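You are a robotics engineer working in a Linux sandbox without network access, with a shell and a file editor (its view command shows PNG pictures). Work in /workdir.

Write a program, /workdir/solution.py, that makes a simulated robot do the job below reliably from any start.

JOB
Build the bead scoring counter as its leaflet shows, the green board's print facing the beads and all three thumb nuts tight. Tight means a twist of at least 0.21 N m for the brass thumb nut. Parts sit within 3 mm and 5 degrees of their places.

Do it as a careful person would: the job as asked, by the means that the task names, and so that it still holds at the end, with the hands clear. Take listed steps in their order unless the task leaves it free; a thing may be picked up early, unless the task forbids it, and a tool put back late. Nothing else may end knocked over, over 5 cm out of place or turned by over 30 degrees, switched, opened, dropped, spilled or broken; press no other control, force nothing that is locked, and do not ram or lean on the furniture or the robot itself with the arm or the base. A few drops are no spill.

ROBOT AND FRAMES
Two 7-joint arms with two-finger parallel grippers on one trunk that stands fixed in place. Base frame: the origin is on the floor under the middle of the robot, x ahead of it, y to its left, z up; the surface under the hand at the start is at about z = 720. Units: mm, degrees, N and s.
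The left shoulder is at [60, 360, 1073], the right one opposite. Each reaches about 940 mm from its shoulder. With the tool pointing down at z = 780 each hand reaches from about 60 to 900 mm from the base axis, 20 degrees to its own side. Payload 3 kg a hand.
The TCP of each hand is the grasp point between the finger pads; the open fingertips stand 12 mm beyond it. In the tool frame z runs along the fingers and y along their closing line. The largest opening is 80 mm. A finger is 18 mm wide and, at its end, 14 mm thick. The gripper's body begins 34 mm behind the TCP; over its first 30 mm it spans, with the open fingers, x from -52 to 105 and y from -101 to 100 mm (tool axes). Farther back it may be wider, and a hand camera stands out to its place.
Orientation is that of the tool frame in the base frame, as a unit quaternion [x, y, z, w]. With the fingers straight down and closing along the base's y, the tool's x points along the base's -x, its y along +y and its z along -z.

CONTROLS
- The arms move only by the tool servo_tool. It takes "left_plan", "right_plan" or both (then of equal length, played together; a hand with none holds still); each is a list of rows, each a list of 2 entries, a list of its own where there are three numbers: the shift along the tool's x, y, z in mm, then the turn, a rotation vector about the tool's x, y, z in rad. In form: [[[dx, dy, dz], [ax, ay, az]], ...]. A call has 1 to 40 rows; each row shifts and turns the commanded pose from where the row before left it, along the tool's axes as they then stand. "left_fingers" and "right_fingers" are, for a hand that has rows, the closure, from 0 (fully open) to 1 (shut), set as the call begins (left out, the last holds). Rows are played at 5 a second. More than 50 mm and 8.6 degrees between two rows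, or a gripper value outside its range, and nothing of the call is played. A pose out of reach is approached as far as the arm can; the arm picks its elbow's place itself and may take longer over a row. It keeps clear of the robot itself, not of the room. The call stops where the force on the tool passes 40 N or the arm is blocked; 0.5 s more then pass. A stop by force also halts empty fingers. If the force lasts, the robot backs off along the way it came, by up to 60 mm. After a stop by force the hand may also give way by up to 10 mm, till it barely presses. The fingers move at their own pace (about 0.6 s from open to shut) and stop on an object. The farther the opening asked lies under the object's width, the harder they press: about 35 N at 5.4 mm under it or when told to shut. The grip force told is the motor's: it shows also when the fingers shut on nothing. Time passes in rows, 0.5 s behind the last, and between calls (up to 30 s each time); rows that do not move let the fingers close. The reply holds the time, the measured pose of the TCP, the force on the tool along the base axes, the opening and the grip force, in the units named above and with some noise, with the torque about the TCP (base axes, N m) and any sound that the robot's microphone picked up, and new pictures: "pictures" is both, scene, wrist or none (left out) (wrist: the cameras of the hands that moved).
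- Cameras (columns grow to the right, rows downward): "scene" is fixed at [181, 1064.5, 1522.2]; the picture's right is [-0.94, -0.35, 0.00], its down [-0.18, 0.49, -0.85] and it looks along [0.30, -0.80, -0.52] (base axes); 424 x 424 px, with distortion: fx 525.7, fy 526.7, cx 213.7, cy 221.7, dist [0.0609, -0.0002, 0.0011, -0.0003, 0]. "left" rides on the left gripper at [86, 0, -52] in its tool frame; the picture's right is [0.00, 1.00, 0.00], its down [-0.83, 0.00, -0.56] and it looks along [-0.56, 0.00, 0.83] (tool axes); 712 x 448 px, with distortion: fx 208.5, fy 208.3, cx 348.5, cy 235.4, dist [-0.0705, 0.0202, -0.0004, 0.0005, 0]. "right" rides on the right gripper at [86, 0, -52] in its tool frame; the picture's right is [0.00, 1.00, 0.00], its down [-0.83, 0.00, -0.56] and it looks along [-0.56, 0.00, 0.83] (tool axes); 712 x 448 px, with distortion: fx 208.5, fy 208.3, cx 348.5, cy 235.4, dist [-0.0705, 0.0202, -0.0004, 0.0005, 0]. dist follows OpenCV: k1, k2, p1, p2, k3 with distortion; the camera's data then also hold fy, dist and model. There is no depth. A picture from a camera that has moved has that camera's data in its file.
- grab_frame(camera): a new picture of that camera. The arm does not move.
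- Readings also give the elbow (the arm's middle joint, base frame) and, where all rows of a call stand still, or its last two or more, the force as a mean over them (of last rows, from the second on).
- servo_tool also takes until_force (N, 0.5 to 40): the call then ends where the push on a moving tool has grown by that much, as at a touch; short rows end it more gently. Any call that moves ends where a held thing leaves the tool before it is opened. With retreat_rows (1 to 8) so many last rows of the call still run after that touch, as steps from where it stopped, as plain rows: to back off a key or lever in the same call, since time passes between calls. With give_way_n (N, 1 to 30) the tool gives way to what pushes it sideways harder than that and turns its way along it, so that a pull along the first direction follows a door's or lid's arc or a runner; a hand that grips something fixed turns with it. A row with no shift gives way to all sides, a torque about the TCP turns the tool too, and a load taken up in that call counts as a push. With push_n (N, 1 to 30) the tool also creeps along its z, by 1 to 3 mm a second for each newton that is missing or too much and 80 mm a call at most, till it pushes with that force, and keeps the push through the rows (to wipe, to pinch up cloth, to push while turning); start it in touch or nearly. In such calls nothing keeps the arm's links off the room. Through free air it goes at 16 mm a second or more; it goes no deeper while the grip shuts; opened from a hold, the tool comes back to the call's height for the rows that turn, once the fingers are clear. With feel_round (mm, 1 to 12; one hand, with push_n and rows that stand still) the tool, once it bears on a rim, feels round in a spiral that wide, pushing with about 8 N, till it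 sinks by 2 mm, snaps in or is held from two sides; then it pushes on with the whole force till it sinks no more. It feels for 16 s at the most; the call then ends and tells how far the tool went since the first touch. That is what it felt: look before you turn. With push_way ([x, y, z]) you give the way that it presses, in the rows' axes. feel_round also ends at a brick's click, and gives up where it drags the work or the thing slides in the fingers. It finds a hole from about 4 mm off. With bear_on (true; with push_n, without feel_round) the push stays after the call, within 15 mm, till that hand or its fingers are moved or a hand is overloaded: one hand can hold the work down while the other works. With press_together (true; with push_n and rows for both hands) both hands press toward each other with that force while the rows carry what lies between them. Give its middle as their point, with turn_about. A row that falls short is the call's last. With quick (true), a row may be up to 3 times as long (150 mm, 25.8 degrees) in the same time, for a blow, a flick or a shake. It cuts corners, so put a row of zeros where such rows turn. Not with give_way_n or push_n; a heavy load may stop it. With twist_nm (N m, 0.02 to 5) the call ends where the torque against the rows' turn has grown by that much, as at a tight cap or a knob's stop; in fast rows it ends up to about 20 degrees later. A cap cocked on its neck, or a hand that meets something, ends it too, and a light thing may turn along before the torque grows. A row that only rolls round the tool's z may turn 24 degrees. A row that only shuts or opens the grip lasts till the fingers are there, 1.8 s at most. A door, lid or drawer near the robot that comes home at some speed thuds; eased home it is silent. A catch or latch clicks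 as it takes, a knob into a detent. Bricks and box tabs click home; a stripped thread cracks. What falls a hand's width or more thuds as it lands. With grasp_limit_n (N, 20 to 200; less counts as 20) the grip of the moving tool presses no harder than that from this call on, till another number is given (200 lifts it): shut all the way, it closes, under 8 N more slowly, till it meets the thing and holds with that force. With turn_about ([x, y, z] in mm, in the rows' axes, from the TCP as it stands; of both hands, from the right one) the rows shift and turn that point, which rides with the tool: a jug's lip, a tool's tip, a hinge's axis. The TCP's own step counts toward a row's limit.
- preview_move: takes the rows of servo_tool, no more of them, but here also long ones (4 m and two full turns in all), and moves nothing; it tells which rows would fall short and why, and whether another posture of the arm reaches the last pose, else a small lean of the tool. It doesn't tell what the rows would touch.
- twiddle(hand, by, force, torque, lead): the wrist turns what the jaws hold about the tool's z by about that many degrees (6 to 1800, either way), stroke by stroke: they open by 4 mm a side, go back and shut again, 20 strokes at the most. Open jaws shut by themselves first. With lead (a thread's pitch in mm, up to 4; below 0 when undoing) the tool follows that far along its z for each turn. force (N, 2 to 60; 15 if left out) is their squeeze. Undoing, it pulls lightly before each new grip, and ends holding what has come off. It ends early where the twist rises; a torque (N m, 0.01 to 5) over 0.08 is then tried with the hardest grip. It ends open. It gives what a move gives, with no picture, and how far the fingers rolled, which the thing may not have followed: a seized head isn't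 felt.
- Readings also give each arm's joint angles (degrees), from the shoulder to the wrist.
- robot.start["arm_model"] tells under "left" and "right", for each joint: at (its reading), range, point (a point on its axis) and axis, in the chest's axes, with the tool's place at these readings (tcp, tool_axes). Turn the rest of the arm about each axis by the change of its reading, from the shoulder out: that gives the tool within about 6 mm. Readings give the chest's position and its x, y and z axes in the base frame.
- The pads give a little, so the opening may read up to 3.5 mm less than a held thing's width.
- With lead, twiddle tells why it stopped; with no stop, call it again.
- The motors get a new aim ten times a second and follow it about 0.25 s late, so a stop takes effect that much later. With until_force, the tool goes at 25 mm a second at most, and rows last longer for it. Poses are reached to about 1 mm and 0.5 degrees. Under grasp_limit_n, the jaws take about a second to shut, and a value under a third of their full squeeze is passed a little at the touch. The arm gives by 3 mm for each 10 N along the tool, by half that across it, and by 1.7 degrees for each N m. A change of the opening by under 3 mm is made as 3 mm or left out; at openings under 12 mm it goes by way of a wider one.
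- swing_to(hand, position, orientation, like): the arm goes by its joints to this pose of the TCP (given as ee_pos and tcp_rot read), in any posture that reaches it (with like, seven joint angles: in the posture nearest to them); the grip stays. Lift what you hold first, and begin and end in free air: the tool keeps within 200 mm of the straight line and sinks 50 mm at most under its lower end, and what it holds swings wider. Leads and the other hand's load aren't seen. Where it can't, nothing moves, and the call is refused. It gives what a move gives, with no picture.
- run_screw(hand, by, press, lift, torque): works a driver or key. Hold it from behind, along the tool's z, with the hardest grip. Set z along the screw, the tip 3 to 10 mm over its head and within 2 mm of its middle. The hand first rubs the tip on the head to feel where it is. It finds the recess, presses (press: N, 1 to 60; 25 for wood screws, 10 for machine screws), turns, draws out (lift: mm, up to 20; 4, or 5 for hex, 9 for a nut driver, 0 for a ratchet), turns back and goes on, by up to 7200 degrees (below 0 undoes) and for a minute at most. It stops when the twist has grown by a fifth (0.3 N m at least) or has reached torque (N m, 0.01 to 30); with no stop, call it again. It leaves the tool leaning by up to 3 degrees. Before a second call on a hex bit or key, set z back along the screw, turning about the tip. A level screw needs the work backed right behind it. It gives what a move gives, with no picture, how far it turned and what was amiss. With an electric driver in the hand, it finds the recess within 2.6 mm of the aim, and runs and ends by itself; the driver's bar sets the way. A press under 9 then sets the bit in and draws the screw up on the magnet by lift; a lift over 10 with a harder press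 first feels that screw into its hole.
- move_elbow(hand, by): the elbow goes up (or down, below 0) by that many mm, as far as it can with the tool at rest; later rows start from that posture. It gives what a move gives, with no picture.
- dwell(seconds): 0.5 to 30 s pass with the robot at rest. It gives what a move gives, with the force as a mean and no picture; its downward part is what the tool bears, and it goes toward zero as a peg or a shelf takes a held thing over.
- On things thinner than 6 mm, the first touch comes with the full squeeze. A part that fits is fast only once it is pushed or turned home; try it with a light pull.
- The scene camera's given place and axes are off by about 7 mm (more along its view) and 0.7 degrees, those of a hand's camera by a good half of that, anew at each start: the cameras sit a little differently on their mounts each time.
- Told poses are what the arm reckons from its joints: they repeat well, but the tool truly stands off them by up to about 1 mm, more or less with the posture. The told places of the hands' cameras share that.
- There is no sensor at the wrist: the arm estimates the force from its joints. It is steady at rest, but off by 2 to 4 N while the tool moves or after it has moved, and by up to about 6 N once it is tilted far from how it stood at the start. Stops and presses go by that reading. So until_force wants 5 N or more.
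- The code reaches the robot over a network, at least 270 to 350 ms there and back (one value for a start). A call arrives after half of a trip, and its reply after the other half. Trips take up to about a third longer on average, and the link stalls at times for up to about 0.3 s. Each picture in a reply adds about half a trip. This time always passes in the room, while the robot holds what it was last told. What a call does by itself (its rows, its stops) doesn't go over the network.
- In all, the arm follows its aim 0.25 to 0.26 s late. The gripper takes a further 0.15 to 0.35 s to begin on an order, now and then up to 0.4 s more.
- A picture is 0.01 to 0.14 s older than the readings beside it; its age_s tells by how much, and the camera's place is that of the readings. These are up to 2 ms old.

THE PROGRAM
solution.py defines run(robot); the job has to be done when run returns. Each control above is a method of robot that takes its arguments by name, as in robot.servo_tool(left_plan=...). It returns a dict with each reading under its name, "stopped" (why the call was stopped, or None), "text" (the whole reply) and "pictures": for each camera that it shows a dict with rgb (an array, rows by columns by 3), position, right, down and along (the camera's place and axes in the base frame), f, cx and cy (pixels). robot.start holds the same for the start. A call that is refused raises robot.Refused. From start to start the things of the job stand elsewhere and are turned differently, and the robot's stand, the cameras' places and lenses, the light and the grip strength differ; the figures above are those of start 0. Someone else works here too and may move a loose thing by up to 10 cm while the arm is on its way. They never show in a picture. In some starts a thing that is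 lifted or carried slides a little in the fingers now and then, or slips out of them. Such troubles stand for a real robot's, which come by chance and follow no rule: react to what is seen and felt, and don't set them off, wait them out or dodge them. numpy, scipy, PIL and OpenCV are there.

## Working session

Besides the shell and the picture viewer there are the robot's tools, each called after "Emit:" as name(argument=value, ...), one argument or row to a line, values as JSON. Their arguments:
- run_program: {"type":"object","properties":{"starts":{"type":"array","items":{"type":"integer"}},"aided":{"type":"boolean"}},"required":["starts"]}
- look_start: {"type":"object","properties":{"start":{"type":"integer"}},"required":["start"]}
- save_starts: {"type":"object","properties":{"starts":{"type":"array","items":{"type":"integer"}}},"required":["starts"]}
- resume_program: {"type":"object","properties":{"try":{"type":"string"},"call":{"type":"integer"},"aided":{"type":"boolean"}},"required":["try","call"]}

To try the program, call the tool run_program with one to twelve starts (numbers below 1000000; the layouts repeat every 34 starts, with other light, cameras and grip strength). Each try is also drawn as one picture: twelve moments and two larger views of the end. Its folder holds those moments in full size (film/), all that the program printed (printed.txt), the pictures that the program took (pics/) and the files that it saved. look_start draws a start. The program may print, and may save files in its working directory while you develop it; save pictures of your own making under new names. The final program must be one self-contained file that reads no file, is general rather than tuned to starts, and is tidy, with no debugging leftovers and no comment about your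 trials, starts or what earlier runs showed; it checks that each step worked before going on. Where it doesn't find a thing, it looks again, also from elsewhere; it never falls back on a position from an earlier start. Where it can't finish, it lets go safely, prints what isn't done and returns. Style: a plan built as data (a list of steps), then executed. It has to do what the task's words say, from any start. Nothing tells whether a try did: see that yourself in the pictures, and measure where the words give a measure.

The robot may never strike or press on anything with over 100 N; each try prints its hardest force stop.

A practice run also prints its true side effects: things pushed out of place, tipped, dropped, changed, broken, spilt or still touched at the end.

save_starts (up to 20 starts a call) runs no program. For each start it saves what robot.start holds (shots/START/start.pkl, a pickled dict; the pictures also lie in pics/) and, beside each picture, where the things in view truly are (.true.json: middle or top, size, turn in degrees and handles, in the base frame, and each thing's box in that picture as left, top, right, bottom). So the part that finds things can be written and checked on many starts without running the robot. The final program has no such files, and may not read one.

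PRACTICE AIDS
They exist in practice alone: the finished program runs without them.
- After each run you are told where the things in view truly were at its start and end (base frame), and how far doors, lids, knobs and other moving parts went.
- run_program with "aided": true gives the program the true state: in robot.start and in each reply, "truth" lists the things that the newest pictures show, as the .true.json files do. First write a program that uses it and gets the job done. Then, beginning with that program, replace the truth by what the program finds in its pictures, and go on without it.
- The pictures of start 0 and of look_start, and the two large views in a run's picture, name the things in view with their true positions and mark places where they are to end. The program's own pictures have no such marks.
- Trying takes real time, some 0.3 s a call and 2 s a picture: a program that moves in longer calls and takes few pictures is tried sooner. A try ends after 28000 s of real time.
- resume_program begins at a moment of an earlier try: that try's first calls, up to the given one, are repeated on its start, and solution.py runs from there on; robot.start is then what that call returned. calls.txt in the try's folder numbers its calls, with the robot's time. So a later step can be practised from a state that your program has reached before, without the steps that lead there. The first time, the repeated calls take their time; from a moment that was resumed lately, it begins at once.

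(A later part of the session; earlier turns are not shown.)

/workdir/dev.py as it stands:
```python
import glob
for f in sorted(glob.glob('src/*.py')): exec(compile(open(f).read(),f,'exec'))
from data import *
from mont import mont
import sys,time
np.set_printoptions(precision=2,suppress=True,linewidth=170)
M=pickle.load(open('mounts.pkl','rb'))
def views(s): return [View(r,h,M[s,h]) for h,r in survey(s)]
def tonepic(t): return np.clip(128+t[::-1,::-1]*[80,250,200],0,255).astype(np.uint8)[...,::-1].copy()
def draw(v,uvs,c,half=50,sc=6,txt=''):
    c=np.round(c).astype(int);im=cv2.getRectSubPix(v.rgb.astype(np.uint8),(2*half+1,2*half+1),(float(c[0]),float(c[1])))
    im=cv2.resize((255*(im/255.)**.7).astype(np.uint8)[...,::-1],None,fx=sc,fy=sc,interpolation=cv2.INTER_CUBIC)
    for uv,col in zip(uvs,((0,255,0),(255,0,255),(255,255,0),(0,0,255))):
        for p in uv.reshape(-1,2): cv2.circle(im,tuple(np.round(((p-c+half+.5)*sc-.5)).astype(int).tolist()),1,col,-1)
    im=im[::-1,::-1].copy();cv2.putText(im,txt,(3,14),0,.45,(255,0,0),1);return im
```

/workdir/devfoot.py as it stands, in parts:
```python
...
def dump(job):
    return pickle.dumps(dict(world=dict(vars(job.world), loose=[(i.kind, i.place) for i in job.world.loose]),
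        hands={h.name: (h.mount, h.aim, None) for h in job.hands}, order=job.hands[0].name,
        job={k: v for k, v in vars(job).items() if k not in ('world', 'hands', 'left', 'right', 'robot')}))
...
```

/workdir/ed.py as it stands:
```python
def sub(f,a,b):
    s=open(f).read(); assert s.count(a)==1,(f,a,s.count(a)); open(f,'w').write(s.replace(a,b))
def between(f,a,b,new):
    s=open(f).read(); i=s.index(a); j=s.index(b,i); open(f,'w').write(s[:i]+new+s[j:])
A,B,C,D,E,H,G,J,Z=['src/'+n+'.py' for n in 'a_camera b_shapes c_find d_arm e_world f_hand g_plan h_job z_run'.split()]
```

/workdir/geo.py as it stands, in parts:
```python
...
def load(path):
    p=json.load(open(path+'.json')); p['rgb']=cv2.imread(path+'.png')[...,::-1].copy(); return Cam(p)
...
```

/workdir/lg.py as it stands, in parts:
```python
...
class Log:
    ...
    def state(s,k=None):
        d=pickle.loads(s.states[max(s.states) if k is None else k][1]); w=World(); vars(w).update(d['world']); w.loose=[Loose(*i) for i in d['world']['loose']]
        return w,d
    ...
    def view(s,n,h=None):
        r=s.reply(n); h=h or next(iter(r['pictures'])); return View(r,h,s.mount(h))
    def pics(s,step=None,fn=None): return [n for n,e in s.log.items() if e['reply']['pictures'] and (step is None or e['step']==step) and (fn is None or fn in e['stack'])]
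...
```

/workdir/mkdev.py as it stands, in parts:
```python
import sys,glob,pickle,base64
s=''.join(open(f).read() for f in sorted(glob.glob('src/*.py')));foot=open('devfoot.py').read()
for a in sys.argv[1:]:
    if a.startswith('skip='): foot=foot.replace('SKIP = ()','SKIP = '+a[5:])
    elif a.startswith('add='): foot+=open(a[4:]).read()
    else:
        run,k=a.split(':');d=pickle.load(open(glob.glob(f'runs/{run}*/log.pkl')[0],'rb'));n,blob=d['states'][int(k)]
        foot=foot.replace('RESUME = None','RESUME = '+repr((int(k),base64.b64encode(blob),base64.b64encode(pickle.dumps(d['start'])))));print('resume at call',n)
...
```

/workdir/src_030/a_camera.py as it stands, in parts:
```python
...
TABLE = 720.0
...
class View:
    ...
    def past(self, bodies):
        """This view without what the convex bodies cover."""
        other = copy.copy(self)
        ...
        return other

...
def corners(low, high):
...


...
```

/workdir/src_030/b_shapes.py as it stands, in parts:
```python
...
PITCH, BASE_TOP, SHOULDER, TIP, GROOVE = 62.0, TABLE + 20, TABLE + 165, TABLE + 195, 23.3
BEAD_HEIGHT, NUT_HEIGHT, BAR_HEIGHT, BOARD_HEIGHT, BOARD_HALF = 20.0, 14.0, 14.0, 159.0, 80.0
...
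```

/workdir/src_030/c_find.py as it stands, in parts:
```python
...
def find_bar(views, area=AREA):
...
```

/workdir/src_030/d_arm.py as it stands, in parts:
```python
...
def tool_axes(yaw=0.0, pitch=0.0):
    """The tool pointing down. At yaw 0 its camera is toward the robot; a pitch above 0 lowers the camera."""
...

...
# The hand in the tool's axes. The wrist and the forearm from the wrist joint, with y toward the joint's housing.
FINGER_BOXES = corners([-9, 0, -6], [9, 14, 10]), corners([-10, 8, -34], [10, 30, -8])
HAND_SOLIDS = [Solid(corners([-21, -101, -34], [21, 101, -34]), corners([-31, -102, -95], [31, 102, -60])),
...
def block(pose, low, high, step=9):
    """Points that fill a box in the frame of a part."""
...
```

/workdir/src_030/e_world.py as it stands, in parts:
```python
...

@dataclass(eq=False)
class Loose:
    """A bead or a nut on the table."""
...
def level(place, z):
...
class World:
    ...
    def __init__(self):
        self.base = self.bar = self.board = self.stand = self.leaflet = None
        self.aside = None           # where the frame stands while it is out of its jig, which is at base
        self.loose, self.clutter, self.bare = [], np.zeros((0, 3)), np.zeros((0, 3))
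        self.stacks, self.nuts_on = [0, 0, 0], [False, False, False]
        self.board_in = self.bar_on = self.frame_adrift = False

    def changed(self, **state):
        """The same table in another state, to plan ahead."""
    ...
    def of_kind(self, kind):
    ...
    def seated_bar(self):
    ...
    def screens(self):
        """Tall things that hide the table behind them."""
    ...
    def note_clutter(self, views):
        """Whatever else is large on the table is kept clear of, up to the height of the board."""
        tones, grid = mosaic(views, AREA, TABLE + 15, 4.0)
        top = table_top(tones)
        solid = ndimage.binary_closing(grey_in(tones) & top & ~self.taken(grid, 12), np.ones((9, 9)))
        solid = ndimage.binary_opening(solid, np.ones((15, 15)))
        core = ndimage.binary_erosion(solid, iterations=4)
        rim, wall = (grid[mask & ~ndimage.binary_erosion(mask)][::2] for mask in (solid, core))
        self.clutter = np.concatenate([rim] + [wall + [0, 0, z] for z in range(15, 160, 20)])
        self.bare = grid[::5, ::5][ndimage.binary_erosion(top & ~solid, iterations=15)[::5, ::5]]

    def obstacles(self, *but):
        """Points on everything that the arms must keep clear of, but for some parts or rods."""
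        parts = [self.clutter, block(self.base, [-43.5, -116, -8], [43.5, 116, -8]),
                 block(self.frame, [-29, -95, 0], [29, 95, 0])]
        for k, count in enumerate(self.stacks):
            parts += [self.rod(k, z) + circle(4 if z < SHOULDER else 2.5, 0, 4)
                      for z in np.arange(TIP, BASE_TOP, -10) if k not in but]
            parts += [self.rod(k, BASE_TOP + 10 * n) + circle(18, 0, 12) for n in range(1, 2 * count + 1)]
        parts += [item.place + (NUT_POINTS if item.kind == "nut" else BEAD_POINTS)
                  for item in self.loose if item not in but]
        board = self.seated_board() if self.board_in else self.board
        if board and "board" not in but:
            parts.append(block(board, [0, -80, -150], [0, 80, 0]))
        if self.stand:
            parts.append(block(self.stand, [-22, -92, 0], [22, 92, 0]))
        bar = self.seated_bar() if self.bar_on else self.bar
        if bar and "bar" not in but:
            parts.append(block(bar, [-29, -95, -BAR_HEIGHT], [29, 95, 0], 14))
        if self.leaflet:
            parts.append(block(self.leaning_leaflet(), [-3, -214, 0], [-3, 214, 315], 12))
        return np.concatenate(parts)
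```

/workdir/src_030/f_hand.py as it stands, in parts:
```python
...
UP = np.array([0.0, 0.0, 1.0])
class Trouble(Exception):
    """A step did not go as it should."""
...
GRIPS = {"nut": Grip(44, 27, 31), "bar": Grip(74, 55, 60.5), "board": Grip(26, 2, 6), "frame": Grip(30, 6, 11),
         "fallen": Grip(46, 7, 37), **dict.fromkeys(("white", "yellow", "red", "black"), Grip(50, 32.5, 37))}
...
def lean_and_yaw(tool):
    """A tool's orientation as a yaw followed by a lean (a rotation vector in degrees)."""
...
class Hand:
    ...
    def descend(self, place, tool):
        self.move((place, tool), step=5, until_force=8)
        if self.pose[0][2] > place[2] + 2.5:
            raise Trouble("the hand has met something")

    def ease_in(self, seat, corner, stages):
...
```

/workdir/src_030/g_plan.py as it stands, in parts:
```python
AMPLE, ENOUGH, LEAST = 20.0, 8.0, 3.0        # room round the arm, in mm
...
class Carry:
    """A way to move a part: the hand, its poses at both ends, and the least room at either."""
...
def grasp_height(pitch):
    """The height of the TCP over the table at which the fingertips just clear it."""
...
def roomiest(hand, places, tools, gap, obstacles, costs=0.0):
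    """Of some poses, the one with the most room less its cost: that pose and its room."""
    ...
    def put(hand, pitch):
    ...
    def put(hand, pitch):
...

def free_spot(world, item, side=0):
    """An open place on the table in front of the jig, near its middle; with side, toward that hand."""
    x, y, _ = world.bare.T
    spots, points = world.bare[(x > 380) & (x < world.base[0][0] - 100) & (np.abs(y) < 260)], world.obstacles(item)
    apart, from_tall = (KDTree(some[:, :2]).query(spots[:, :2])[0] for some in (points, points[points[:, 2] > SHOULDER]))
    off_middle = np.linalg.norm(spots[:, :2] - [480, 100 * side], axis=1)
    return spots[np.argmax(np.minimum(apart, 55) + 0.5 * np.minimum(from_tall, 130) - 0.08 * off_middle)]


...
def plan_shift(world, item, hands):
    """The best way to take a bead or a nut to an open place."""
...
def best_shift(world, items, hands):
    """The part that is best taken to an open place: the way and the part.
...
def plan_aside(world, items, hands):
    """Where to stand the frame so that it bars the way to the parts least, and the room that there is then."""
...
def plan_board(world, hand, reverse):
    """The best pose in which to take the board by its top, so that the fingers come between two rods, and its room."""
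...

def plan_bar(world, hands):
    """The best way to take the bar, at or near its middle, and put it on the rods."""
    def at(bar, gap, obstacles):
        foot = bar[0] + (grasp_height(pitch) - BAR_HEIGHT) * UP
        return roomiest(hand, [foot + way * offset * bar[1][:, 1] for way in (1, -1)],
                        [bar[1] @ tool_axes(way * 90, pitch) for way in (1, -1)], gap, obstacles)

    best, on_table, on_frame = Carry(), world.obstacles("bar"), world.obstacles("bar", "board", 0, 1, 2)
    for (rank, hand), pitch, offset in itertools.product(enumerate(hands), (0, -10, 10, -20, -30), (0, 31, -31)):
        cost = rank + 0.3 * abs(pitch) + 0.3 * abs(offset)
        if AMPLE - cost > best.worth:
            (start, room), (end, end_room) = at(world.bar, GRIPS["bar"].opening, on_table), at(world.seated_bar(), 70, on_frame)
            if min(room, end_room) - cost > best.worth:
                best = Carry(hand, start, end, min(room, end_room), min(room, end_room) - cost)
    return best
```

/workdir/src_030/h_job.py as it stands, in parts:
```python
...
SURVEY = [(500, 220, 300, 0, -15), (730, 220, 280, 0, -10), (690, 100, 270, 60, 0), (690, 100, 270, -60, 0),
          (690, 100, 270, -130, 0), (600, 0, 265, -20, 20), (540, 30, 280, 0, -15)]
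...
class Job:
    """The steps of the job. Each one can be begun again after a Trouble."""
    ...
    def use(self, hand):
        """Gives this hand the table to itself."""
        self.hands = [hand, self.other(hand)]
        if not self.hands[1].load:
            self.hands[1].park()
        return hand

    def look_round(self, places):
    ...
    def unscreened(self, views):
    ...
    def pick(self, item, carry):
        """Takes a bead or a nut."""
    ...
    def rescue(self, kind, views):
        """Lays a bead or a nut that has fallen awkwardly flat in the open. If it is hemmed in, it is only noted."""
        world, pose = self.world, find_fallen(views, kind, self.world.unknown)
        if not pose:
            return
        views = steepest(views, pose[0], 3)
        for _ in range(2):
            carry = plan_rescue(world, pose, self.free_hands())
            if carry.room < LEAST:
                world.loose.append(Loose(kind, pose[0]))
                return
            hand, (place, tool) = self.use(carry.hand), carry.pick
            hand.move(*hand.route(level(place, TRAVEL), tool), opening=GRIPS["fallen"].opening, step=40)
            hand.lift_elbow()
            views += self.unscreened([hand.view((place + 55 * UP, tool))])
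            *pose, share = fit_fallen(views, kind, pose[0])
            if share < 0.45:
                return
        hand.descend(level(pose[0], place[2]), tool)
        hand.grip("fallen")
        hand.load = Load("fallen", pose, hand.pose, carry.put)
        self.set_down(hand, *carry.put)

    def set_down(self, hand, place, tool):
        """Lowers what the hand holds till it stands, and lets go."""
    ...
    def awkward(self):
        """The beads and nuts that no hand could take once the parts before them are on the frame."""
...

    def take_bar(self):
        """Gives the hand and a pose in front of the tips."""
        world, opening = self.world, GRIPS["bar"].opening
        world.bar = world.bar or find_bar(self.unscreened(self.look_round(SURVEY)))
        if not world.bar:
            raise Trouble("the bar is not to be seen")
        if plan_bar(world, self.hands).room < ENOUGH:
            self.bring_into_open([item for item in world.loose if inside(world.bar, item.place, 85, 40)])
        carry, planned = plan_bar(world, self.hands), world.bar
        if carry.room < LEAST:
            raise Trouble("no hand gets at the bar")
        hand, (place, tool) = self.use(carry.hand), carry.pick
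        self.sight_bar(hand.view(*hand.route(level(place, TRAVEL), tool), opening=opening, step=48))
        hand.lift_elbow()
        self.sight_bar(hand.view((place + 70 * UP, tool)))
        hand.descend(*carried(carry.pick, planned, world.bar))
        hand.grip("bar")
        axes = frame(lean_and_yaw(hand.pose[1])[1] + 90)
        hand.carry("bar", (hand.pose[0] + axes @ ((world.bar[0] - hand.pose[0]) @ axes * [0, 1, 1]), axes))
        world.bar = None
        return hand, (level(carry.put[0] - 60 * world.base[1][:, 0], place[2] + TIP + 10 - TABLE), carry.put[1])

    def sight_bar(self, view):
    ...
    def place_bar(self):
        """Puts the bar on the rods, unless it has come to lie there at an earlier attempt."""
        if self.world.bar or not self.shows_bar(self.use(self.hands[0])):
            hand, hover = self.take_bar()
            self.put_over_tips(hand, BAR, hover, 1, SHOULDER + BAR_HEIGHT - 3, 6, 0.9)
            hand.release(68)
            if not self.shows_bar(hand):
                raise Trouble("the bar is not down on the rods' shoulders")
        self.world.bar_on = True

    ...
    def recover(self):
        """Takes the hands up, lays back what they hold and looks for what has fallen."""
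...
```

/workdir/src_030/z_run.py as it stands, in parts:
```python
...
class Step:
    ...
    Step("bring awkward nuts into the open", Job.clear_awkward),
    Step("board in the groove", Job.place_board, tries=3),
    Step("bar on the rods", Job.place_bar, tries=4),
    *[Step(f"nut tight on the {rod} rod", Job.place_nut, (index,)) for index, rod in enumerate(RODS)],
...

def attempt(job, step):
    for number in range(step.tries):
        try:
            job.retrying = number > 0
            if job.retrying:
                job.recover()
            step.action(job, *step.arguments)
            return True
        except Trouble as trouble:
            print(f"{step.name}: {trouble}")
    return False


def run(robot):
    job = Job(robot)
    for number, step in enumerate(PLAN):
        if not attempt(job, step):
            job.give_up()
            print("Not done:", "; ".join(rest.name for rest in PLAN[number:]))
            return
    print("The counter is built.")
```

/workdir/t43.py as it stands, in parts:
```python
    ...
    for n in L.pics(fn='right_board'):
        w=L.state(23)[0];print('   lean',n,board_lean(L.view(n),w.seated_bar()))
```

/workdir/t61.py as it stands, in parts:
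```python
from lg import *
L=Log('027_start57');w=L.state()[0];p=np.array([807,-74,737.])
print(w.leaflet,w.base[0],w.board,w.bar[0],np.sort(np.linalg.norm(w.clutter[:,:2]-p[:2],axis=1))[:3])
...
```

View /workdir/v/a.png

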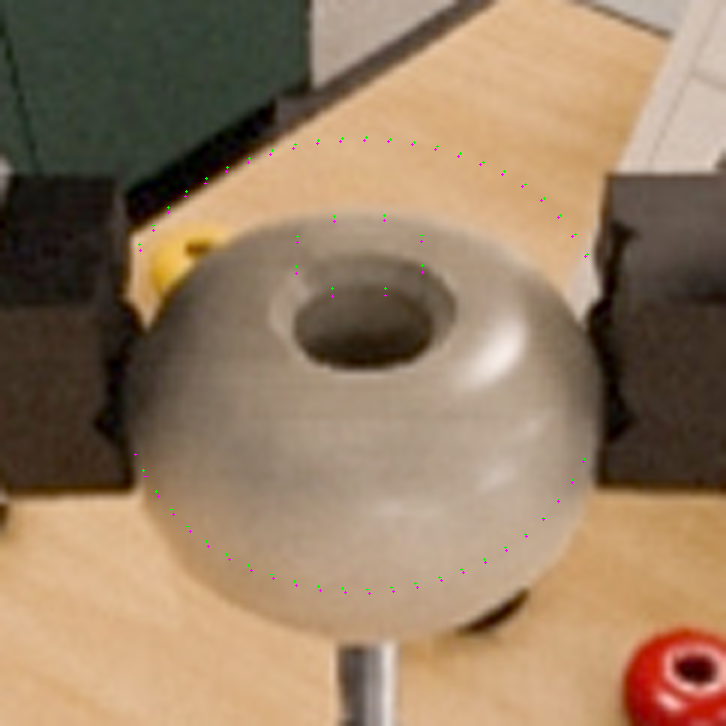

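```bash
cd /workdir && cat > e7.py <<'E'
from ed import *
sub(E,"grid[mask & ~ndimage.binary_erosion(mask)][::2] for","grid[mask & ~ndimage.binary_erosion(mask)] for")
sub(D,"corners([-9, 0, -6], [9, 14, 10])","corners([-9, 0, -34], [9, 14, 10])")
# contacts
sub(H,'''@dataclass
class Grip:''','''class Blocked(Trouble):
    """The hand has met something on its way down, at one of these points."""

    def __init__(self, points):
        super().__init__("the hand has met something")
        self.points = points


@dataclass
class Grip:''')
sub(H,'''            raise Trouble("the hand has met something")
''','''            tip = self.gap / 2 + 7
            underside = np.array([[0, tip, 12], [0, -tip, 12], [0, 95, -34], [0, -95, -34], [95, 0, -40], [-45, 0, -34]])
            raise Blocked(self.pose[0] + underside @ self.pose[1].T)
''')
sub(E,'''        self.stacks, self.nuts_on =''','''        self.felt = []              # points at which a hand may have met something in the step at hand
        self.stacks, self.nuts_on =''')
sub(E,"parts = [self.clutter, block(","parts = [self.clutter, *self.felt, block(")
between(Z,'def attempt(','def run(','''def attempt(job, step):
    job.world.felt = []
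    for number in range(step.tries):
        try:
            job.retrying = number > 0
            if job.retrying:
                job.recover()
            step.action(job, *step.arguments)
            return True
        except Trouble as trouble:
            print(f"{step.name}: {trouble}")
            job.world.felt = job.world.felt + [trouble.points] if isinstance(trouble, Blocked) else []
    return False


''')
sub(Z,'Job.place_board, tries=3','Job.place_board, tries=4')
sub(Z,'Job.place_bar, tries=4','Job.place_bar, tries=6')
# the bar
sub(G,'''def free_spot(world, item, side=0):''','''def free_spot(world, item, side=0, reach=55):''')
sub(G,'np.minimum(apart, 55)','np.minimum(apart, reach)')
s=open(G).read();s=s[:s.index('def plan_bar(')]+'''def plan_bar(world, goal, offsets, hands):
    """The best way to take the bar, at one of the offsets from its middle, and put it at the goal."""
    def at(bar, gap, obstacles):
        foot = bar[0] + (grasp_height(pitch) - BAR_HEIGHT) * UP
        return roomiest(hand, [foot + way * offset * bar[1][:, 1] for way in (1, -1)],
                        [bar[1] @ tool_axes(way * 90, pitch) for way in (1, -1)], gap, obstacles)

    best, here, there = Carry(), world.obstacles("bar"), world.obstacles("bar", "board", 0, 1, 2)
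    for (rank, hand), pitch, offset in itertools.product(enumerate(hands), (0, -10, 10, -20, -30), offsets):
        cost = rank + 0.3 * abs(pitch) + 9 * abs(offset) / max(offsets)
        if AMPLE - cost > best.worth:
            start, room = at(world.bar, GRIPS["bar"].opening, here)
            end, end_room = at(goal, 70, there if goal[0][2] > SHOULDER else here)
            if min(room, end_room) - cost > best.worth:
                best = Carry(hand, start, end, min(room, end_room), min(room, end_room) - cost)
    return best
''';open(G,'w').write(s)
between(J,'    def take_bar(','        hand, (place, tool) = self.use(carry.hand), carry.pick\n        self.sight_bar','''    def fetch_bar(self):
        """Takes the bar, by way of an open place if its middle is hemmed in. Gives the hand and a pose before the tips."""
        world, middle = self.world, (0, PITCH / 2, -PITCH / 2)
        world.bar = world.bar or find_bar(self.unscreened(self.look_round(SURVEY)))
        if not world.bar:
            raise Trouble("the bar is not to be seen")
        carry = plan_bar(world, world.seated_bar(), middle, self.hands)
        if carry.room < ENOUGH:
            spot = level(free_spot(world, "bar", reach=130), TABLE + BAR_HEIGHT), world.base[1]
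            shift = plan_bar(world, spot, np.arange(-80, 81, 16), self.hands)
            if shift.room > max(LEAST, carry.room + 2):
                self.set_down(self.take_bar(shift), *shift.put)
                carry = plan_bar(world, world.seated_bar(), middle, self.hands)
        if carry.room < LEAST:
            raise Trouble("no hand gets at the bar")
        hover = level(carry.put[0] - 60 * world.base[1][:, 0], carry.pick[0][2] + TIP + 10 - TABLE), carry.put[1]
        return self.take_bar(carry), hover

    def take_bar(self, carry):
        world, opening, planned = self.world, GRIPS["bar"].opening, self.world.bar
''')
sub(J,'''        return hand, (level(carry.put[0] - 60 * world.base[1][:, 0], place[2] + TIP + 10 - TABLE), carry.put[1])
''','''        return hand
''')
sub(J,'hand, hover = self.take_bar()','hand, hover = self.fetch_bar()')
E
python e7.py && cat > t66.py <<'E'
from lg import *
from multiprocessing import Pool
import types
W={}
for run in sorted(glob.glob('runs/02[0-7]*')+glob.glob('runs/03*')):
    try: L=Log(run[5:]);w,d=L.state(1)
    except Exception: continue
    if len(w.loose)==18: W[int(run.split('start')[1].split('_')[0])%34]=run[5:]
for k,run in list(W.items()):
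    L=Log(run);w,d=L.state(1);w.note_clutter([L.view(n).past(w.screens()) for n in L.pics(step=0)[:14]]);W[k]=(run,w,L.start)
pickle.dump(W,open('worlds.pkl','wb'))
print(sorted(W))
E
python t66.py; cat > t67.py <<'E'
from lg import *
from multiprocessing import Pool
import types,time
W=pickle.load(open('worlds.pkl','rb'))
def f(k):
    run,w0,start=W[k];job=Job(types.SimpleNamespace(start=start));w=job.world;vars(w).update(vars(w0));t=time.process_time()
    items=job.awkward();out=[f'clutter {len(w.clutter)}']
    while items:
        c,it=best_shift(w,items,job.hands)
        if c.room<ENOUGH and not w.aside:
            pose,room=plan_aside(w,items,job.hands)
            out.append(f'ASIDE {room:.1f} vs {c.room:.1f}')
            if room>max(LEAST,c.room+2): w.aside=pose;continue
        if c.room<LEAST: out.append('STUCK');break
        out.append(f'{it.kind}{it.place[:2].round()} r{c.room:.1f}');it.place=level(c.put[0],it.place[2]);items=[i for i in items if i is not it]
    w.aside=None;w.loose=w.of_kind('nut');w.stacks=[5,5,5]
    h=min(job.hands,key=lambda hand: np.linalg.norm(hand.arm.points[0]-w.board[0]));out.append(f'| board {plan_board(w,h,False)[1]:.1f}');w.board_in=True
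    c=plan_bar(w,w.seated_bar(),(0,31,-31),job.hands);out.append(f'| bar {c.room:.1f} off {(c.pick[0]-w.bar[0])@w.bar[1][:,1]:.0f}')
    if c.room<ENOUGH:
        spot=level(free_spot(w,"bar",reach=130),TABLE+BAR_HEIGHT),w.base[1];c=plan_bar(w,spot,np.arange(-80,81,16),job.hands)
        out.append(f'SHIFT {c.room:.1f} off {(c.pick[0]-w.bar[0])@w.bar[1][:,1]:.0f} to {spot[0]} nuts {[round(np.linalg.norm(i.place-spot[0])) for i in w.loose]}')
    return k,round(time.process_time()-t),*out
with Pool(2) as P:
    for r in P.imap(f,sorted(W)): print(*r,flush=True)
E
python t67.py
```

```text
[0, 1, 2, 3, 4, 5, 6, 7, 8, 9, 10, 11, 12, 13, 14, 15, 16, 17, 18, 19, 20, 21, 22, 23, 24, 25, 26, 27, 28, 29, 30, 31, 32, 33]
0 37 clutter 2217 white[750.   1.] r12.8 ASIDE 20.0 vs -0.4 nut[808. -56.] r20.0 | board 20.0 | bar 20.0 off 0
1 13 clutter 1344 | board 20.0 | bar 20.0 off 0
2 18 clutter 2145 | board 20.0 | bar 8.0 off 0 SHIFT 8.0 off 0 to [420.   0. 734.] nuts [334, 257, 186]
3 23 clutter 1561 | board 20.0 | bar 20.0 off 0
4 19 clutter 2062 | board 20.0 | bar 20.0 off 0
5 19 clutter 1553 | board 20.0 | bar 8.0 off 0 SHIFT 8.0 off 0 to [420.  40. 734.] nuts [311, 147, 344]
6 22 clutter 2423 | board 20.0 | bar 8.0 off 0 SHIFT 8.0 off 0 to [420.  60. 734.] nuts [324, 399, 145]
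7 34 clutter 2596 ASIDE 20.0 vs -2.7 nut[790. -23.] r20.0 yellow[848. -49.] r20.0 | board 20.0 | bar 20.0 off 0
8 16 clutter 2080 | board 20.0 | bar 20.0 off 0
9 24 clutter 1585 ASIDE 20.0 vs -0.7 white[ 842. -100.] r20.0 | board 20.0 | bar 20.0 off 0
10 14 clutter 2434 | board 20.0 | bar 8.0 off 0 SHIFT 14.9 off 48 to [420.   0. 734.] nuts [360, 276, 205]
11 21 clutter 2116 | board 20.0 | bar 20.0 off 0
12 33 clutter 2079 ASIDE 20.0 vs 6.5 black[700. -34.] r20.0 | board 20.0 | bar 8.0 off 0 SHIFT 20.0 off -64 to [420.   0. 734.] nuts [261, 146, 222]
13 25 clutter 2088 ASIDE 18.6 vs 3.2 red[770. -20.] r18.6 | board 20.0 | bar 20.0 off 0
14 11 clutter 3870 | board 20.0 | bar 20.0 off 0
15 19 clutter 2647 | board 20.0 | bar 8.0 off 0 SHIFT 8.0 off 0 to [420.  40. 734.] nuts [154, 285, 348]
16 30 clutter 2153 ASIDE 18.9 vs 3.9 white[ 782. -108.] r20.0 yellow[862. -41.] r17.1 | board 20.0 | bar 20.0 off 0
17 14 clutter 2609 | board 20.0 | bar 9.6 off 0
18 27 clutter 2429 ASIDE 12.3 vs -2.7 white[844.  33.] r12.3 | board 20.0 | bar 8.0 off 0
19 37 clutter 1354 ASIDE 17.2 vs 6.4 yellow[ 835. -101.] r17.2 red[811. -32.] r20.0 | board 20.0 | bar 20.0 off 0
20 15 clutter 3497 | board 20.0 | bar 20.0 off 0
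21 24 clutter 1579 | board 20.0 | bar 8.0 off 0 SHIFT 8.0 off 0 to [420.   0. 734.] nuts [303, 320, 181]
22 62 clutter 2967 nut[766. -17.] r8.2 ASIDE 9.7 vs -2.7 white[828.  31.] r9.7 | board 20.0 | bar 20.0 off 0
23 18 clutter 2107 | board 20.0 | bar 8.0 off 0 SHIFT 8.0 off 0 to [400.  80. 734.] nuts [178, 256, 146]
24 25 clutter 2395 ASIDE 19.8 vs 3.8 red[ 820. -101.] r19.8 | board 20.0 | bar 20.0 off 0
25 16 clutter 2088 | board 20.0 | bar 8.0 off 0
26 33 clutter 2432 ASIDE 19.6 vs 6.5 yellow[665. -37.] r19.6 white[781.  25.] r19.7 | board 20.0 | bar 20.0 off 0
27 51 clutter 2096 ASIDE 12.0 vs 6.6 black[726.  32.] r20.0 black[837.  -2.] r18.9 yellow[ 773. -111.] r12.0 | board 20.0 | bar 20.0 off 0
28 30 clutter 1761 ASIDE 17.7 vs 4.5 red[770.   5.] r17.7 | board 20.0 | bar 20.0 off 0
29 21 clutter 1594 | board 20.0 | bar 17.6 off 0
30 20 clutter 2413 | board 20.0 | bar 8.0 off 0
31 22 clutter 2637 ASIDE 20.0 vs 4.1 red[772. -13.] r20.0 | board 20.0 | bar 13.1 off 0
32 50 clutter 1327 ASIDE 12.8 vs 7.7 red[ 673. -137.] r14.7 red[ 753. -148.] r12.8 | board 20.0 | bar 8.0 off 0 SHIFT 20.0 off -48 to [440.  40. 734.] nuts [487, 265, 203]
33 76 clutter 2933 ASIDE 13.1 vs 6.9 white[728. -27.] r20.0 black[726.  62.] r20.0 yellow[795. -23.] r20.0 STUCK | board 20.0 | bar -2.6 off 0 SHIFT 20.0 off -64 to [ 480. -160.  734.] nuts [287, 372, 154]
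```

```bash
cd /workdir && python - <<'E'
from ed import *
sub(J,'''        if carry.room < ENOUGH:
            spot = level(free_spot''','''        if carry.room < 2 * LEAST:
            spot = level(free_spot''')
E
cat > t68.py <<'E'
from lg import *
W=pickle.load(open('worlds.pkl','rb'))
run,w0,start=W[33];job=Job(types.SimpleNamespace(start=start));w=job.world;vars(w).update(vars(w0))
print(w.base[0],w.leaflet[0],w.board[0],w.stand[0])
w.loose=w.of_kind('nut');it=max(w.loose,key=lambda i:i.place[0]);w.stacks=[5,5,5]
for st in (dict(),dict(board_in=True),dict(board_in=True,bar_on=True),dict(board_in=True,bar_on=True,stand=None),dict(board=None,aside=(np.array([450,0,740.]),np.eye(3)))):
    x=w.changed(**st);c=plan_shift(x,it,job.hands);print(st,c.room,c.hand.name,lean_and_yaw(c.pick[1]))
E
python t68.py
```

```text
[649.71  12.3  740.  ] [893.71  10.3  722.  ] [ 770.58 -167.94  883.5 ] [ 770.58 -167.94  740.  ]
{} -2.6699960197588197 right (array([-1.74, -9.85,  0.  ]), np.float64(169.9999999999468))
{'board_in': True} 14.521585460730076 right (array([ 5.  , -8.66,  0.  ]), np.float64(29.999999999949548))
{'board_in': True, 'bar_on': True} 2.583219527572723 right (array([ 6.43, -7.66,  0.  ]), np.float64(39.99999999994976))
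{'board_in': True, 'bar_on': True, 'stand': None} 20.0 right (array([  0., -35.,   0.]), np.float64(179.99999999996078))
{'board': None, 'aside': (array([450.,   0., 740.]), array([[1., 0., 0.],
       [0., 1., 0.],
       [0., 0., 1.]]))} 17.760004594611924 right (array([  0., -10.,   0.]), np.float64(-5.228304833810781e-11))
```

```bash
cd /workdir && python - <<'E'
from ed import *
sub(Z,'''    Step("bar on the rods"''','''    Step("bring nuts from behind the stand into the open", Job.clear_awkward),
    Step("bar on the rods"''')
sub('t43.py','L.state(23)','L.state()')
E
python mkdev.py && cp -r src src_031
```

```text
(no output)
```

Emit:
run_program(
  starts=[100,101,69,71,73,74,76,84],
)

```text
start 100: the program ran to its end; ended at 1644 s after 529 calls; force stops 0; side effects: none; picture: runs/031_start100/film.png
truly, at the start (base frame, mm): white score bead middle [460.0, -230.0, 730.0], turned -38.0 degrees; white score bead middle [427.0, 63.0, 730.0], turned 57.0 degrees; white score bead middle [756.0, 104.0, 730.0], turned 99.0 degrees; white score bead middle [635.0, 16.0, 730.0], turned -147.0 degrees; black score bead middle [748.0, 12.0, 730.0], turned 115.0 degrees; yellow score bead middle [440.0, -354.0, 730.0], turned 24.0 degrees; yellow score bead middle [513.0, -304.0, 730.0], turned -74.0 degrees; yellow score bead middle [513.0, 46.0, 730.0], turned 48.0 degrees; yellow score bead middle [802.0, 167.0, 730.0], turned -30.0 degrees; black score bead middle [435.0, -165.0, 730.0], turned -117.0 degrees; red score bead middle [753.0, -149.0, 730.0], turned -36.0 degrees; red score bead middle [543.0, 156.0, 730.0], turned -39.0 degrees; red score bead middle [673.0, -138.0, 730.0], turned 150.0 degrees; red score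 bead middle [752.0, -59.0, 730.0], turned 92.0 degrees; black score bead middle [673.0, 150.0, 730.0], turned 71.0 degrees; green back board middle [755.0, -283.0, 803.0], turned -95.0 degrees
truly, at the end (base frame, mm): white score bead middle [600.0, -77.0, 750.0], turned -59.0 degrees; white score bead middle [600.0, -77.0, 770.0], turned 56.0 degrees; white score bead middle [600.0, -77.0, 810.0], turned 109.0 degrees; white score bead middle [600.0, -77.0, 790.0], turned 142.0 degrees; black score bead middle [600.0, -138.0, 830.0], turned 109.0 degrees; yellow score bead middle [600.0, -138.0, 810.0], turned 24.0 degrees; yellow score bead middle [600.0, -138.0, 790.0], turned -72.0 degrees; yellow score bead middle [600.0, -139.0, 750.0], turned 45.0 degrees; yellow score bead middle [600.0, -138.0, 770.0], turned -28.0 degrees; black score bead middle [600.0, -76.0, 830.0], turned -118.0 degrees; red score bead middle [600.0, -201.0, 790.0], turned -108.0 degrees; red score bead middle [600.0, -200.0, 770.0], turned -40.0 degrees; red score bead middle [600.0, -200.0, 810.0], turned 10.0 degrees; red score bead middle [599.0, -200.0, 750.0], turned 82.0 degrees; black score bead middle [600.0, -200.0, 830.0], turned 172.0 degrees; green back board middle [623.0, -139.0, 804.0], turned -90.0 degrees
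nut tight on the right rod: it is not there
nut tight on the right rod: it is not there
nut tight on the right rod: it is not there
nut tight on the right rod: it is not there
nut tight on the right rod: it is not there
nut tight on the right rod: it is not there
nut tight on the right rod: it is not there
nut tight on the right rod: it is not there
Not done: nut tight on the right rod; board upright; hands clear
calls 529 t 1643.9 heard []

start 101: the program ran to its end; ended at 1751 s after 564 calls; force stops 0; side effects: none; picture: runs/031_start101/film.png
truly, at the start (base frame, mm): white score bead middle [556.0, 240.0, 730.0], turned -114.0 degrees; white score bead middle [728.0, -27.0, 730.0], turned 8.0 degrees; white score bead middle [722.0, 171.0, 730.0], turned 115.0 degrees; white score bead middle [824.0, 238.0, 730.0], turned -44.0 degrees; black score bead middle [442.0, 55.0, 730.0], turned -158.0 degrees; yellow score bead middle [796.0, -23.0, 730.0], turned 72.0 degrees; yellow score bead middle [546.0, -161.0, 730.0], turned 108.0 degrees; yellow score bead middle [619.0, 169.0, 730.0], turned -11.0 degrees; yellow score bead middle [809.0, 81.0, 730.0], turned 152.0 degrees; black score bead middle [654.0, 234.0, 730.0], turned 121.0 degrees; red score bead middle [467.0, 309.0, 730.0], turned -168.0 degrees; red score bead middle [566.0, 26.0, 730.0], turned -55.0 degrees; red score bead middle [497.0, -230.0, 730.0], turned 103.0 degrees; red score bead middle [666.0, 297.0, 730.0], turned -158.0 degrees; black score bead middle [726.0, 62.0, 730.0], turned -122.0 degrees; green back board middle [774.0, -167.0, 803.0], turned -94.0 degrees
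truly, at the end (base frame, mm): white score bead middle [650.0, 73.0, 790.0], turned -121.0 degrees; white score bead middle [650.0, 75.0, 750.0], turned 17.0 degrees; white score bead middle [650.0, 75.0, 770.0], turned -31.0 degrees; white score bead middle [650.0, 73.0, 810.0], turned -44.0 degrees; black score bead middle [650.0, 11.0, 830.0], turned -159.0 degrees; yellow score bead middle [650.0, 11.0, 810.0], turned -178.0 degrees; yellow score bead middle [650.0, 11.0, 770.0], turned 111.0 degrees; yellow score bead middle [649.0, 12.0, 750.0], turned -39.0 degrees; yellow score bead middle [650.0, 11.0, 790.0], turned 151.0 degrees; black score bead middle [651.0, 74.0, 830.0], turned 122.0 degrees; red score bead middle [649.0, -51.0, 770.0], turned 151.0 degrees; red score bead middle [649.0, -50.0, 810.0], turned -4.0 degrees; red score bead middle [650.0, -51.0, 750.0], turned 101.0 degrees; red score bead middle [649.0, -51.0, 790.0], turned -148.0 degrees; black score bead middle [649.0, -51.0, 830.0], turned -116.0 degrees; green back board middle [671.0, 11.0, 804.0], turned -90.0 degrees
bring awkward parts into the open: it is not there
red bead 1 on the right rod: it has slipped out of the fingers
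red bead 3 on the right rod: it has turned in the fingers
bring nuts from behind the stand into the open: it has slipped out of the fingers
The counter is built.
calls 564 t 1751.1 heard [(191, 'thud'), (338, 'thud')]

start 69: the program ran to its end; ended at 1220 s after 441 calls; force stops 0; side effects: none; picture: runs/031_start69/film.png
truly, at the start (base frame, mm): white score bead middle [764.0, -166.0, 730.0], turned -102.0 degrees; white score bead middle [592.0, 54.0, 730.0], turned -70.0 degrees; white score bead middle [656.0, 124.0, 730.0], turned 88.0 degrees; white score bead middle [796.0, 160.0, 730.0], turned 40.0 degrees; black score bead middle [516.0, -139.0, 730.0], turned -153.0 degrees; yellow score bead middle [701.0, -163.0, 730.0], turned 48.0 degrees; yellow score bead middle [462.0, -383.0, 730.0], turned -43.0 degrees; yellow score bead middle [527.0, 29.0, 730.0], turned 168.0 degrees; yellow score bead middle [687.0, -67.0, 730.0], turned -34.0 degrees; black score bead middle [457.0, -21.0, 730.0], turned -35.0 degrees; red score bead middle [684.0, 1.0, 730.0], turned 82.0 degrees; red score bead middle [380.0, 161.0, 730.0], turned -76.0 degrees; red score bead middle [539.0, -356.0, 730.0], turned 3.0 degrees; red score bead middle [338.0, -15.0, 730.0], turned 88.0 degrees; black score bead middle [764.0, -34.0, 730.0], turned -148.0 degrees; green back board middle [769.0, -367.0, 803.0], turned -79.0 degrees
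truly, at the end (base frame, mm): white score bead middle [600.0, -76.0, 770.0], turned -82.0 degrees; white score bead middle [600.0, -77.0, 750.0], turned -62.0 degrees; white score bead middle [600.0, -76.0, 810.0], turned 91.0 degrees; white score bead middle [600.0, -76.0, 790.0], turned 9.0 degrees; black score bead middle [599.0, -200.0, 830.0], turned -112.0 degrees; yellow score bead middle [600.0, -139.0, 790.0], turned 87.0 degrees; yellow score bead middle [600.0, -139.0, 770.0], turned -43.0 degrees; yellow score bead middle [600.0, -138.0, 750.0], turned -155.0 degrees; yellow score bead middle [600.0, -138.0, 810.0], turned -4.0 degrees; black score bead middle [600.0, -76.0, 830.0], turned -31.0 degrees; red score bead middle [599.0, -201.0, 810.0], turned -68.0 degrees; red score bead middle [599.0, -200.0, 790.0], turned -74.0 degrees; red score bead middle [600.0, -201.0, 750.0], turned -7.0 degrees; red score bead middle [599.0, -200.0, 770.0], turned 112.0 degrees; black score bead middle [600.0, -139.0, 830.0], turned -134.0 degrees; green back board middle [623.0, -139.0, 804.0], turned -90.0 degrees
white bead 1 on the left rod: it has slipped out of the fingers
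white bead 1 on the left rod: it is not there
The counter is built.
calls 441 t 1219.7 heard [(23, 'thud')]

start 71: the program ran to its end; ended at 1098 s after 384 calls; force stops 0; side effects: none; picture: runs/031_start71/film.png
truly, at the start (base frame, mm): white score bead middle [617.0, 92.0, 730.0], turned 2.0 degrees; white score bead middle [465.0, -179.0, 730.0], turned 6.0 degrees; white score bead middle [683.0, -117.0, 730.0], turned 36.0 degrees; white score bead middle [358.0, -100.0, 730.0], turned -118.0 degrees; black score bead middle [700.0, -37.0, 730.0], turned -128.0 degrees; yellow score bead middle [766.0, -89.0, 730.0], turned -173.0 degrees; yellow score bead middle [333.0, -194.0, 730.0], turned 92.0 degrees; yellow score bead middle [337.0, 135.0, 730.0], turned -126.0 degrees; yellow score bead middle [689.0, 224.0, 730.0], turned 85.0 degrees; black score bead middle [616.0, 160.0, 730.0], turned 178.0 degrees; red score bead middle [799.0, 145.0, 730.0], turned -98.0 degrees; red score bead middle [359.0, 56.0, 730.0], turned -65.0 degrees; red score bead middle [415.0, -289.0, 730.0], turned 175.0 degrees; red score bead middle [703.0, 55.0, 730.0], turned -104.0 degrees; black score bead middle [427.0, 6.0, 730.0], turned -48.0 degrees; green back board middle [772.0, -312.0, 803.0], turned -80.0 degrees
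truly, at the end (base frame, mm): white score bead middle [600.0, -26.0, 750.0], turned 3.0 degrees; white score bead middle [600.0, -26.0, 770.0], turned 3.0 degrees; white score bead middle [601.0, -27.0, 810.0], turned -155.0 degrees; white score bead middle [600.0, -26.0, 790.0], turned -118.0 degrees; black score bead middle [600.0, -151.0, 830.0], turned 25.0 degrees; yellow score bead middle [599.0, -89.0, 790.0], turned -166.0 degrees; yellow score bead middle [599.0, -88.0, 810.0], turned 83.0 degrees; yellow score bead middle [601.0, -88.0, 750.0], turned -126.0 degrees; yellow score bead middle [599.0, -88.0, 770.0], turned 78.0 degrees; black score bead middle [601.0, -26.0, 830.0], turned 179.0 degrees; red score bead middle [600.0, -151.0, 810.0], turned 31.0 degrees; red score bead middle [599.0, -150.0, 750.0], turned -65.0 degrees; red score bead middle [600.0, -151.0, 770.0], turned 179.0 degrees; red score bead middle [600.0, -151.0, 790.0], turned -151.0 degrees; black score bead middle [599.0, -88.0, 830.0], turned -48.0 degrees; green back board middle [623.0, -89.0, 804.0], turned -90.0 degrees
The counter is built.
calls 384 t 1097.6 heard []

start 73: the program ran to its end; ended at 1263 s after 437 calls; force stops 0; side effects: none; picture: runs/031_start73/film.png
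truly, at the start (base frame, mm): white score bead middle [743.0, -80.0, 730.0], turned 146.0 degrees; white score bead middle [455.0, 233.0, 730.0], turned 174.0 degrees; white score bead middle [776.0, 131.0, 730.0], turned 19.0 degrees; white score bead middle [679.0, 72.0, 730.0], turned 96.0 degrees; black score bead middle [471.0, 29.0, 730.0], turned -114.0 degrees; yellow score bead middle [506.0, -155.0, 730.0], turned 1.0 degrees; yellow score bead middle [459.0, -233.0, 730.0], turned 45.0 degrees; yellow score bead middle [680.0, 156.0, 730.0], turned 15.0 degrees; yellow score bead middle [679.0, 9.0, 730.0], turned 52.0 degrees; black score bead middle [406.0, -21.0, 730.0], turned 37.0 degrees; red score bead middle [796.0, 226.0, 730.0], turned 14.0 degrees; red score bead middle [590.0, 97.0, 730.0], turned -50.0 degrees; red score bead middle [421.0, -336.0, 730.0], turned 70.0 degrees; red score bead middle [785.0, -215.0, 730.0], turned 125.0 degrees; black score bead middle [572.0, 228.0, 730.0], turned 119.0 degrees; green back board middle [707.0, -327.0, 803.0], turned -91.0 degrees
truly, at the end (base frame, mm): white score bead middle [601.0, -26.0, 750.0], turned 168.0 degrees; white score bead middle [601.0, -27.0, 810.0], turned 174.0 degrees; white score bead middle [600.0, -26.0, 790.0], turned 8.0 degrees; white score bead middle [601.0, -27.0, 770.0], turned 101.0 degrees; black score bead middle [600.0, -150.0, 830.0], turned -114.0 degrees; yellow score bead middle [600.0, -88.0, 770.0], turned 3.0 degrees; yellow score bead middle [600.0, -88.0, 790.0], turned 29.0 degrees; yellow score bead middle [599.0, -89.0, 750.0], turned 16.0 degrees; yellow score bead middle [600.0, -88.0, 810.0], turned 82.0 degrees; black score bead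 middle [600.0, -88.0, 830.0], turned 36.0 degrees; red score bead middle [600.0, -151.0, 750.0], turned 6.0 degrees; red score bead middle [600.0, -150.0, 770.0], turned -38.0 degrees; red score bead middle [600.0, -150.0, 790.0], turned 74.0 degrees; red score bead middle [600.0, -151.0, 810.0], turned 81.0 degrees; black score bead middle [601.0, -26.0, 830.0], turned 158.0 degrees; green back board middle [623.0, -89.0, 804.0], turned -90.0 degrees
red bead 1 on the right rod: it is not there
The counter is built.
calls 437 t 1262.9 heard []

start 74: the program ran to its end; ended at 1171 s after 410 calls; force stops 0; side effects: none; picture: runs/031_start74/film.png
truly, at the start (base frame, mm): white score bead middle [589.0, 195.0, 730.0], turned 112.0 degrees; white score bead middle [376.0, -20.0, 730.0], turned 27.0 degrees; white score bead middle [686.0, 28.0, 730.0], turned -86.0 degrees; white score bead middle [529.0, 63.0, 730.0], turned 156.0 degrees; black score bead middle [657.0, 154.0, 730.0], turned -80.0 degrees; yellow score bead middle [515.0, -336.0, 730.0], turned 132.0 degrees; yellow score bead middle [527.0, -269.0, 730.0], turned -117.0 degrees; yellow score bead middle [668.0, -32.0, 730.0], turned 88.0 degrees; yellow score bead middle [709.0, 214.0, 730.0], turned 70.0 degrees; black score bead middle [451.0, -56.0, 730.0], turned -142.0 degrees; red score bead middle [782.0, 92.0, 730.0], turned -39.0 degrees; red score bead middle [415.0, 173.0, 730.0], turned 78.0 degrees; red score bead middle [535.0, -195.0, 730.0], turned 24.0 degrees; red score bead middle [760.0, 16.0, 730.0], turned -169.0 degrees; black score bead middle [517.0, 151.0, 730.0], turned -108.0 degrees; green back board middle [730.0, -270.0,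 803.0], turned -83.0 degrees
truly, at the end (base frame, mm): white score bead middle [601.0, 24.0, 770.0], turned 122.0 degrees; white score bead middle [601.0, 24.0, 790.0], turned 27.0 degrees; white score bead middle [601.0, 24.0, 810.0], turned -96.0 degrees; white score bead middle [600.0, 23.0, 750.0], turned 6.0 degrees; black score bead middle [600.0, 23.0, 830.0], turned -80.0 degrees; yellow score bead middle [599.0, -39.0, 790.0], turned -112.0 degrees; yellow score bead middle [599.0, -39.0, 770.0], turned -117.0 degrees; yellow score bead middle [599.0, -38.0, 810.0], turned -97.0 degrees; yellow score bead middle [600.0, -38.0, 750.0], turned 70.0 degrees; black score bead middle [600.0, -101.0, 830.0], turned -141.0 degrees; red score bead middle [600.0, -101.0, 810.0], turned -70.0 degrees; red score bead middle [600.0, -101.0, 770.0], turned 77.0 degrees; red score bead middle [599.0, -101.0, 750.0], turned 65.0 degrees; red score bead middle [600.0, -101.0, 790.0], turned 132.0 degrees; black score bead middle [599.0, -38.0, 830.0], turned -108.0 degrees; green back board middle [623.0, -38.0, 804.0], turned -90.0 degrees
board upright: the arm fell short
The counter is built.
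calls 410 t 1170.8 heard []

start 76: the program ran to its end; ended at 1177 s after 419 calls; force stops 0; side effects: none; picture: runs/031_start76/film.png
truly, at the start (base frame, mm): white score bead middle [742.0, 296.0, 730.0], turned -12.0 degrees; white score bead middle [589.0, 179.0, 730.0], turned 170.0 degrees; white score bead middle [774.0, 207.0, 730.0], turned -106.0 degrees; white score bead middle [677.0, 207.0, 730.0], turned 21.0 degrees; black score bead middle [679.0, 117.0, 730.0], turned 69.0 degrees; yellow score bead middle [497.0, 77.0, 730.0], turned -87.0 degrees; yellow score bead middle [298.0, -164.0, 730.0], turned 24.0 degrees; yellow score bead middle [517.0, 8.0, 730.0], turned 137.0 degrees; yellow score bead middle [834.0, 289.0, 730.0], turned 106.0 degrees; black score bead middle [470.0, 186.0, 730.0], turned -156.0 degrees; red score bead middle [403.0, 309.0, 730.0], turned -86.0 degrees; red score bead middle [605.0, 294.0, 730.0], turned 44.0 degrees; red score bead middle [766.0, 132.0, 730.0], turned -110.0 degrees; red score bead middle [587.0, -130.0, 730.0], turned 58.0 degrees; black score bead middle [678.0, 300.0, 730.0], turned 50.0 degrees; green back board middle [738.0, -217.0, 803.0], turned -81.0 degrees
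truly, at the end (base frame, mm): white score bead middle [601.0, 74.0, 810.0], turned -13.0 degrees; white score bead middle [601.0, 74.0, 750.0], turned 169.0 degrees; white score bead middle [601.0, 74.0, 790.0], turned -106.0 degrees; white score bead middle [601.0, 73.0, 770.0], turned 20.0 degrees; black score bead middle [599.0, -51.0, 830.0], turned -82.0 degrees; yellow score bead middle [600.0, 11.0, 750.0], turned -33.0 degrees; yellow score bead middle [600.0, 11.0, 770.0], turned 40.0 degrees; yellow score bead middle [600.0, 11.0, 810.0], turned 177.0 degrees; yellow score bead middle [600.0, 11.0, 790.0], turned 135.0 degrees; black score bead middle [600.0, 74.0, 830.0], turned -157.0 degrees; red score bead middle [599.0, -50.0, 790.0], turned -86.0 degrees; red score bead middle [599.0, -51.0, 770.0], turned 44.0 degrees; red score bead middle [600.0, -51.0, 750.0], turned -130.0 degrees; red score bead middle [599.0, -50.0, 810.0], turned 19.0 degrees; black score bead middle [600.0, 11.0, 830.0], turned 49.0 degrees; green back board middle [623.0, 12.0, 804.0], turned -90.0 degrees
The counter is built.
calls 419 t 1176.5 heard []

start 84: the program ran to its end; ended at 1251 s after 420 calls; force stops 0; side effects: none; picture: runs/031_start84/film.png
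truly, at the start (base frame, mm): white score bead middle [782.0, -109.0, 730.0], turned -81.0 degrees; white score bead middle [472.0, 209.0, 730.0], turned -77.0 degrees; white score bead middle [861.0, 43.0, 730.0], turned -176.0 degrees; white score bead middle [779.0, 72.0, 730.0], turned -36.0 degrees; black score bead middle [530.0, -8.0, 730.0], turned 150.0 degrees; yellow score bead middle [541.0, -297.0, 730.0], turned -12.0 degrees; yellow score bead middle [513.0, -175.0, 730.0], turned 147.0 degrees; yellow score bead middle [863.0, -42.0, 730.0], turned 28.0 degrees; yellow score bead middle [580.0, -74.0, 730.0], turned -64.0 degrees; black score bead middle [715.0, 110.0, 730.0], turned 71.0 degrees; red score bead middle [683.0, 186.0, 730.0], turned 56.0 degrees; red score bead middle [615.0, 263.0, 730.0], turned 107.0 degrees; red score bead middle [634.0, -193.0, 730.0], turned 173.0 degrees; red score bead middle [599.0, 51.0, 730.0], turned -3.0 degrees; black score bead middle [611.0, 162.0, 730.0], turned -5.0 degrees; green back board middle [846.0, -251.0, 803.0], turned -103.0 degrees
truly, at the end (base frame, mm): white score bead middle [701.0, 24.0, 750.0], turned -81.0 degrees; white score bead middle [701.0, 24.0, 770.0], turned -78.0 degrees; white score bead middle [701.0, 24.0, 810.0], turned -171.0 degrees; white score bead middle [700.0, 24.0, 790.0], turned -169.0 degrees; black score bead middle [700.0, -39.0, 830.0], turned 156.0 degrees; yellow score bead middle [700.0, -38.0, 810.0], turned -11.0 degrees; yellow score bead middle [701.0, -38.0, 750.0], turned 147.0 degrees; yellow score bead middle [700.0, -39.0, 790.0], turned 149.0 degrees; yellow score bead middle [701.0, -38.0, 770.0], turned -64.0 degrees; black score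 bead middle [700.0, -100.0, 830.0], turned -148.0 degrees; red score bead middle [700.0, -100.0, 810.0], turned 56.0 degrees; red score bead middle [700.0, -100.0, 790.0], turned 107.0 degrees; red score bead middle [700.0, -100.0, 770.0], turned -161.0 degrees; red score bead middle [700.0, -100.0, 750.0], turned -4.0 degrees; black score bead middle [701.0, 24.0, 830.0], turned -6.0 degrees; green back board middle [723.0, -38.0, 804.0], turned -90.0 degrees
The counter is built.
calls 420 t 1250.8 heard []
```

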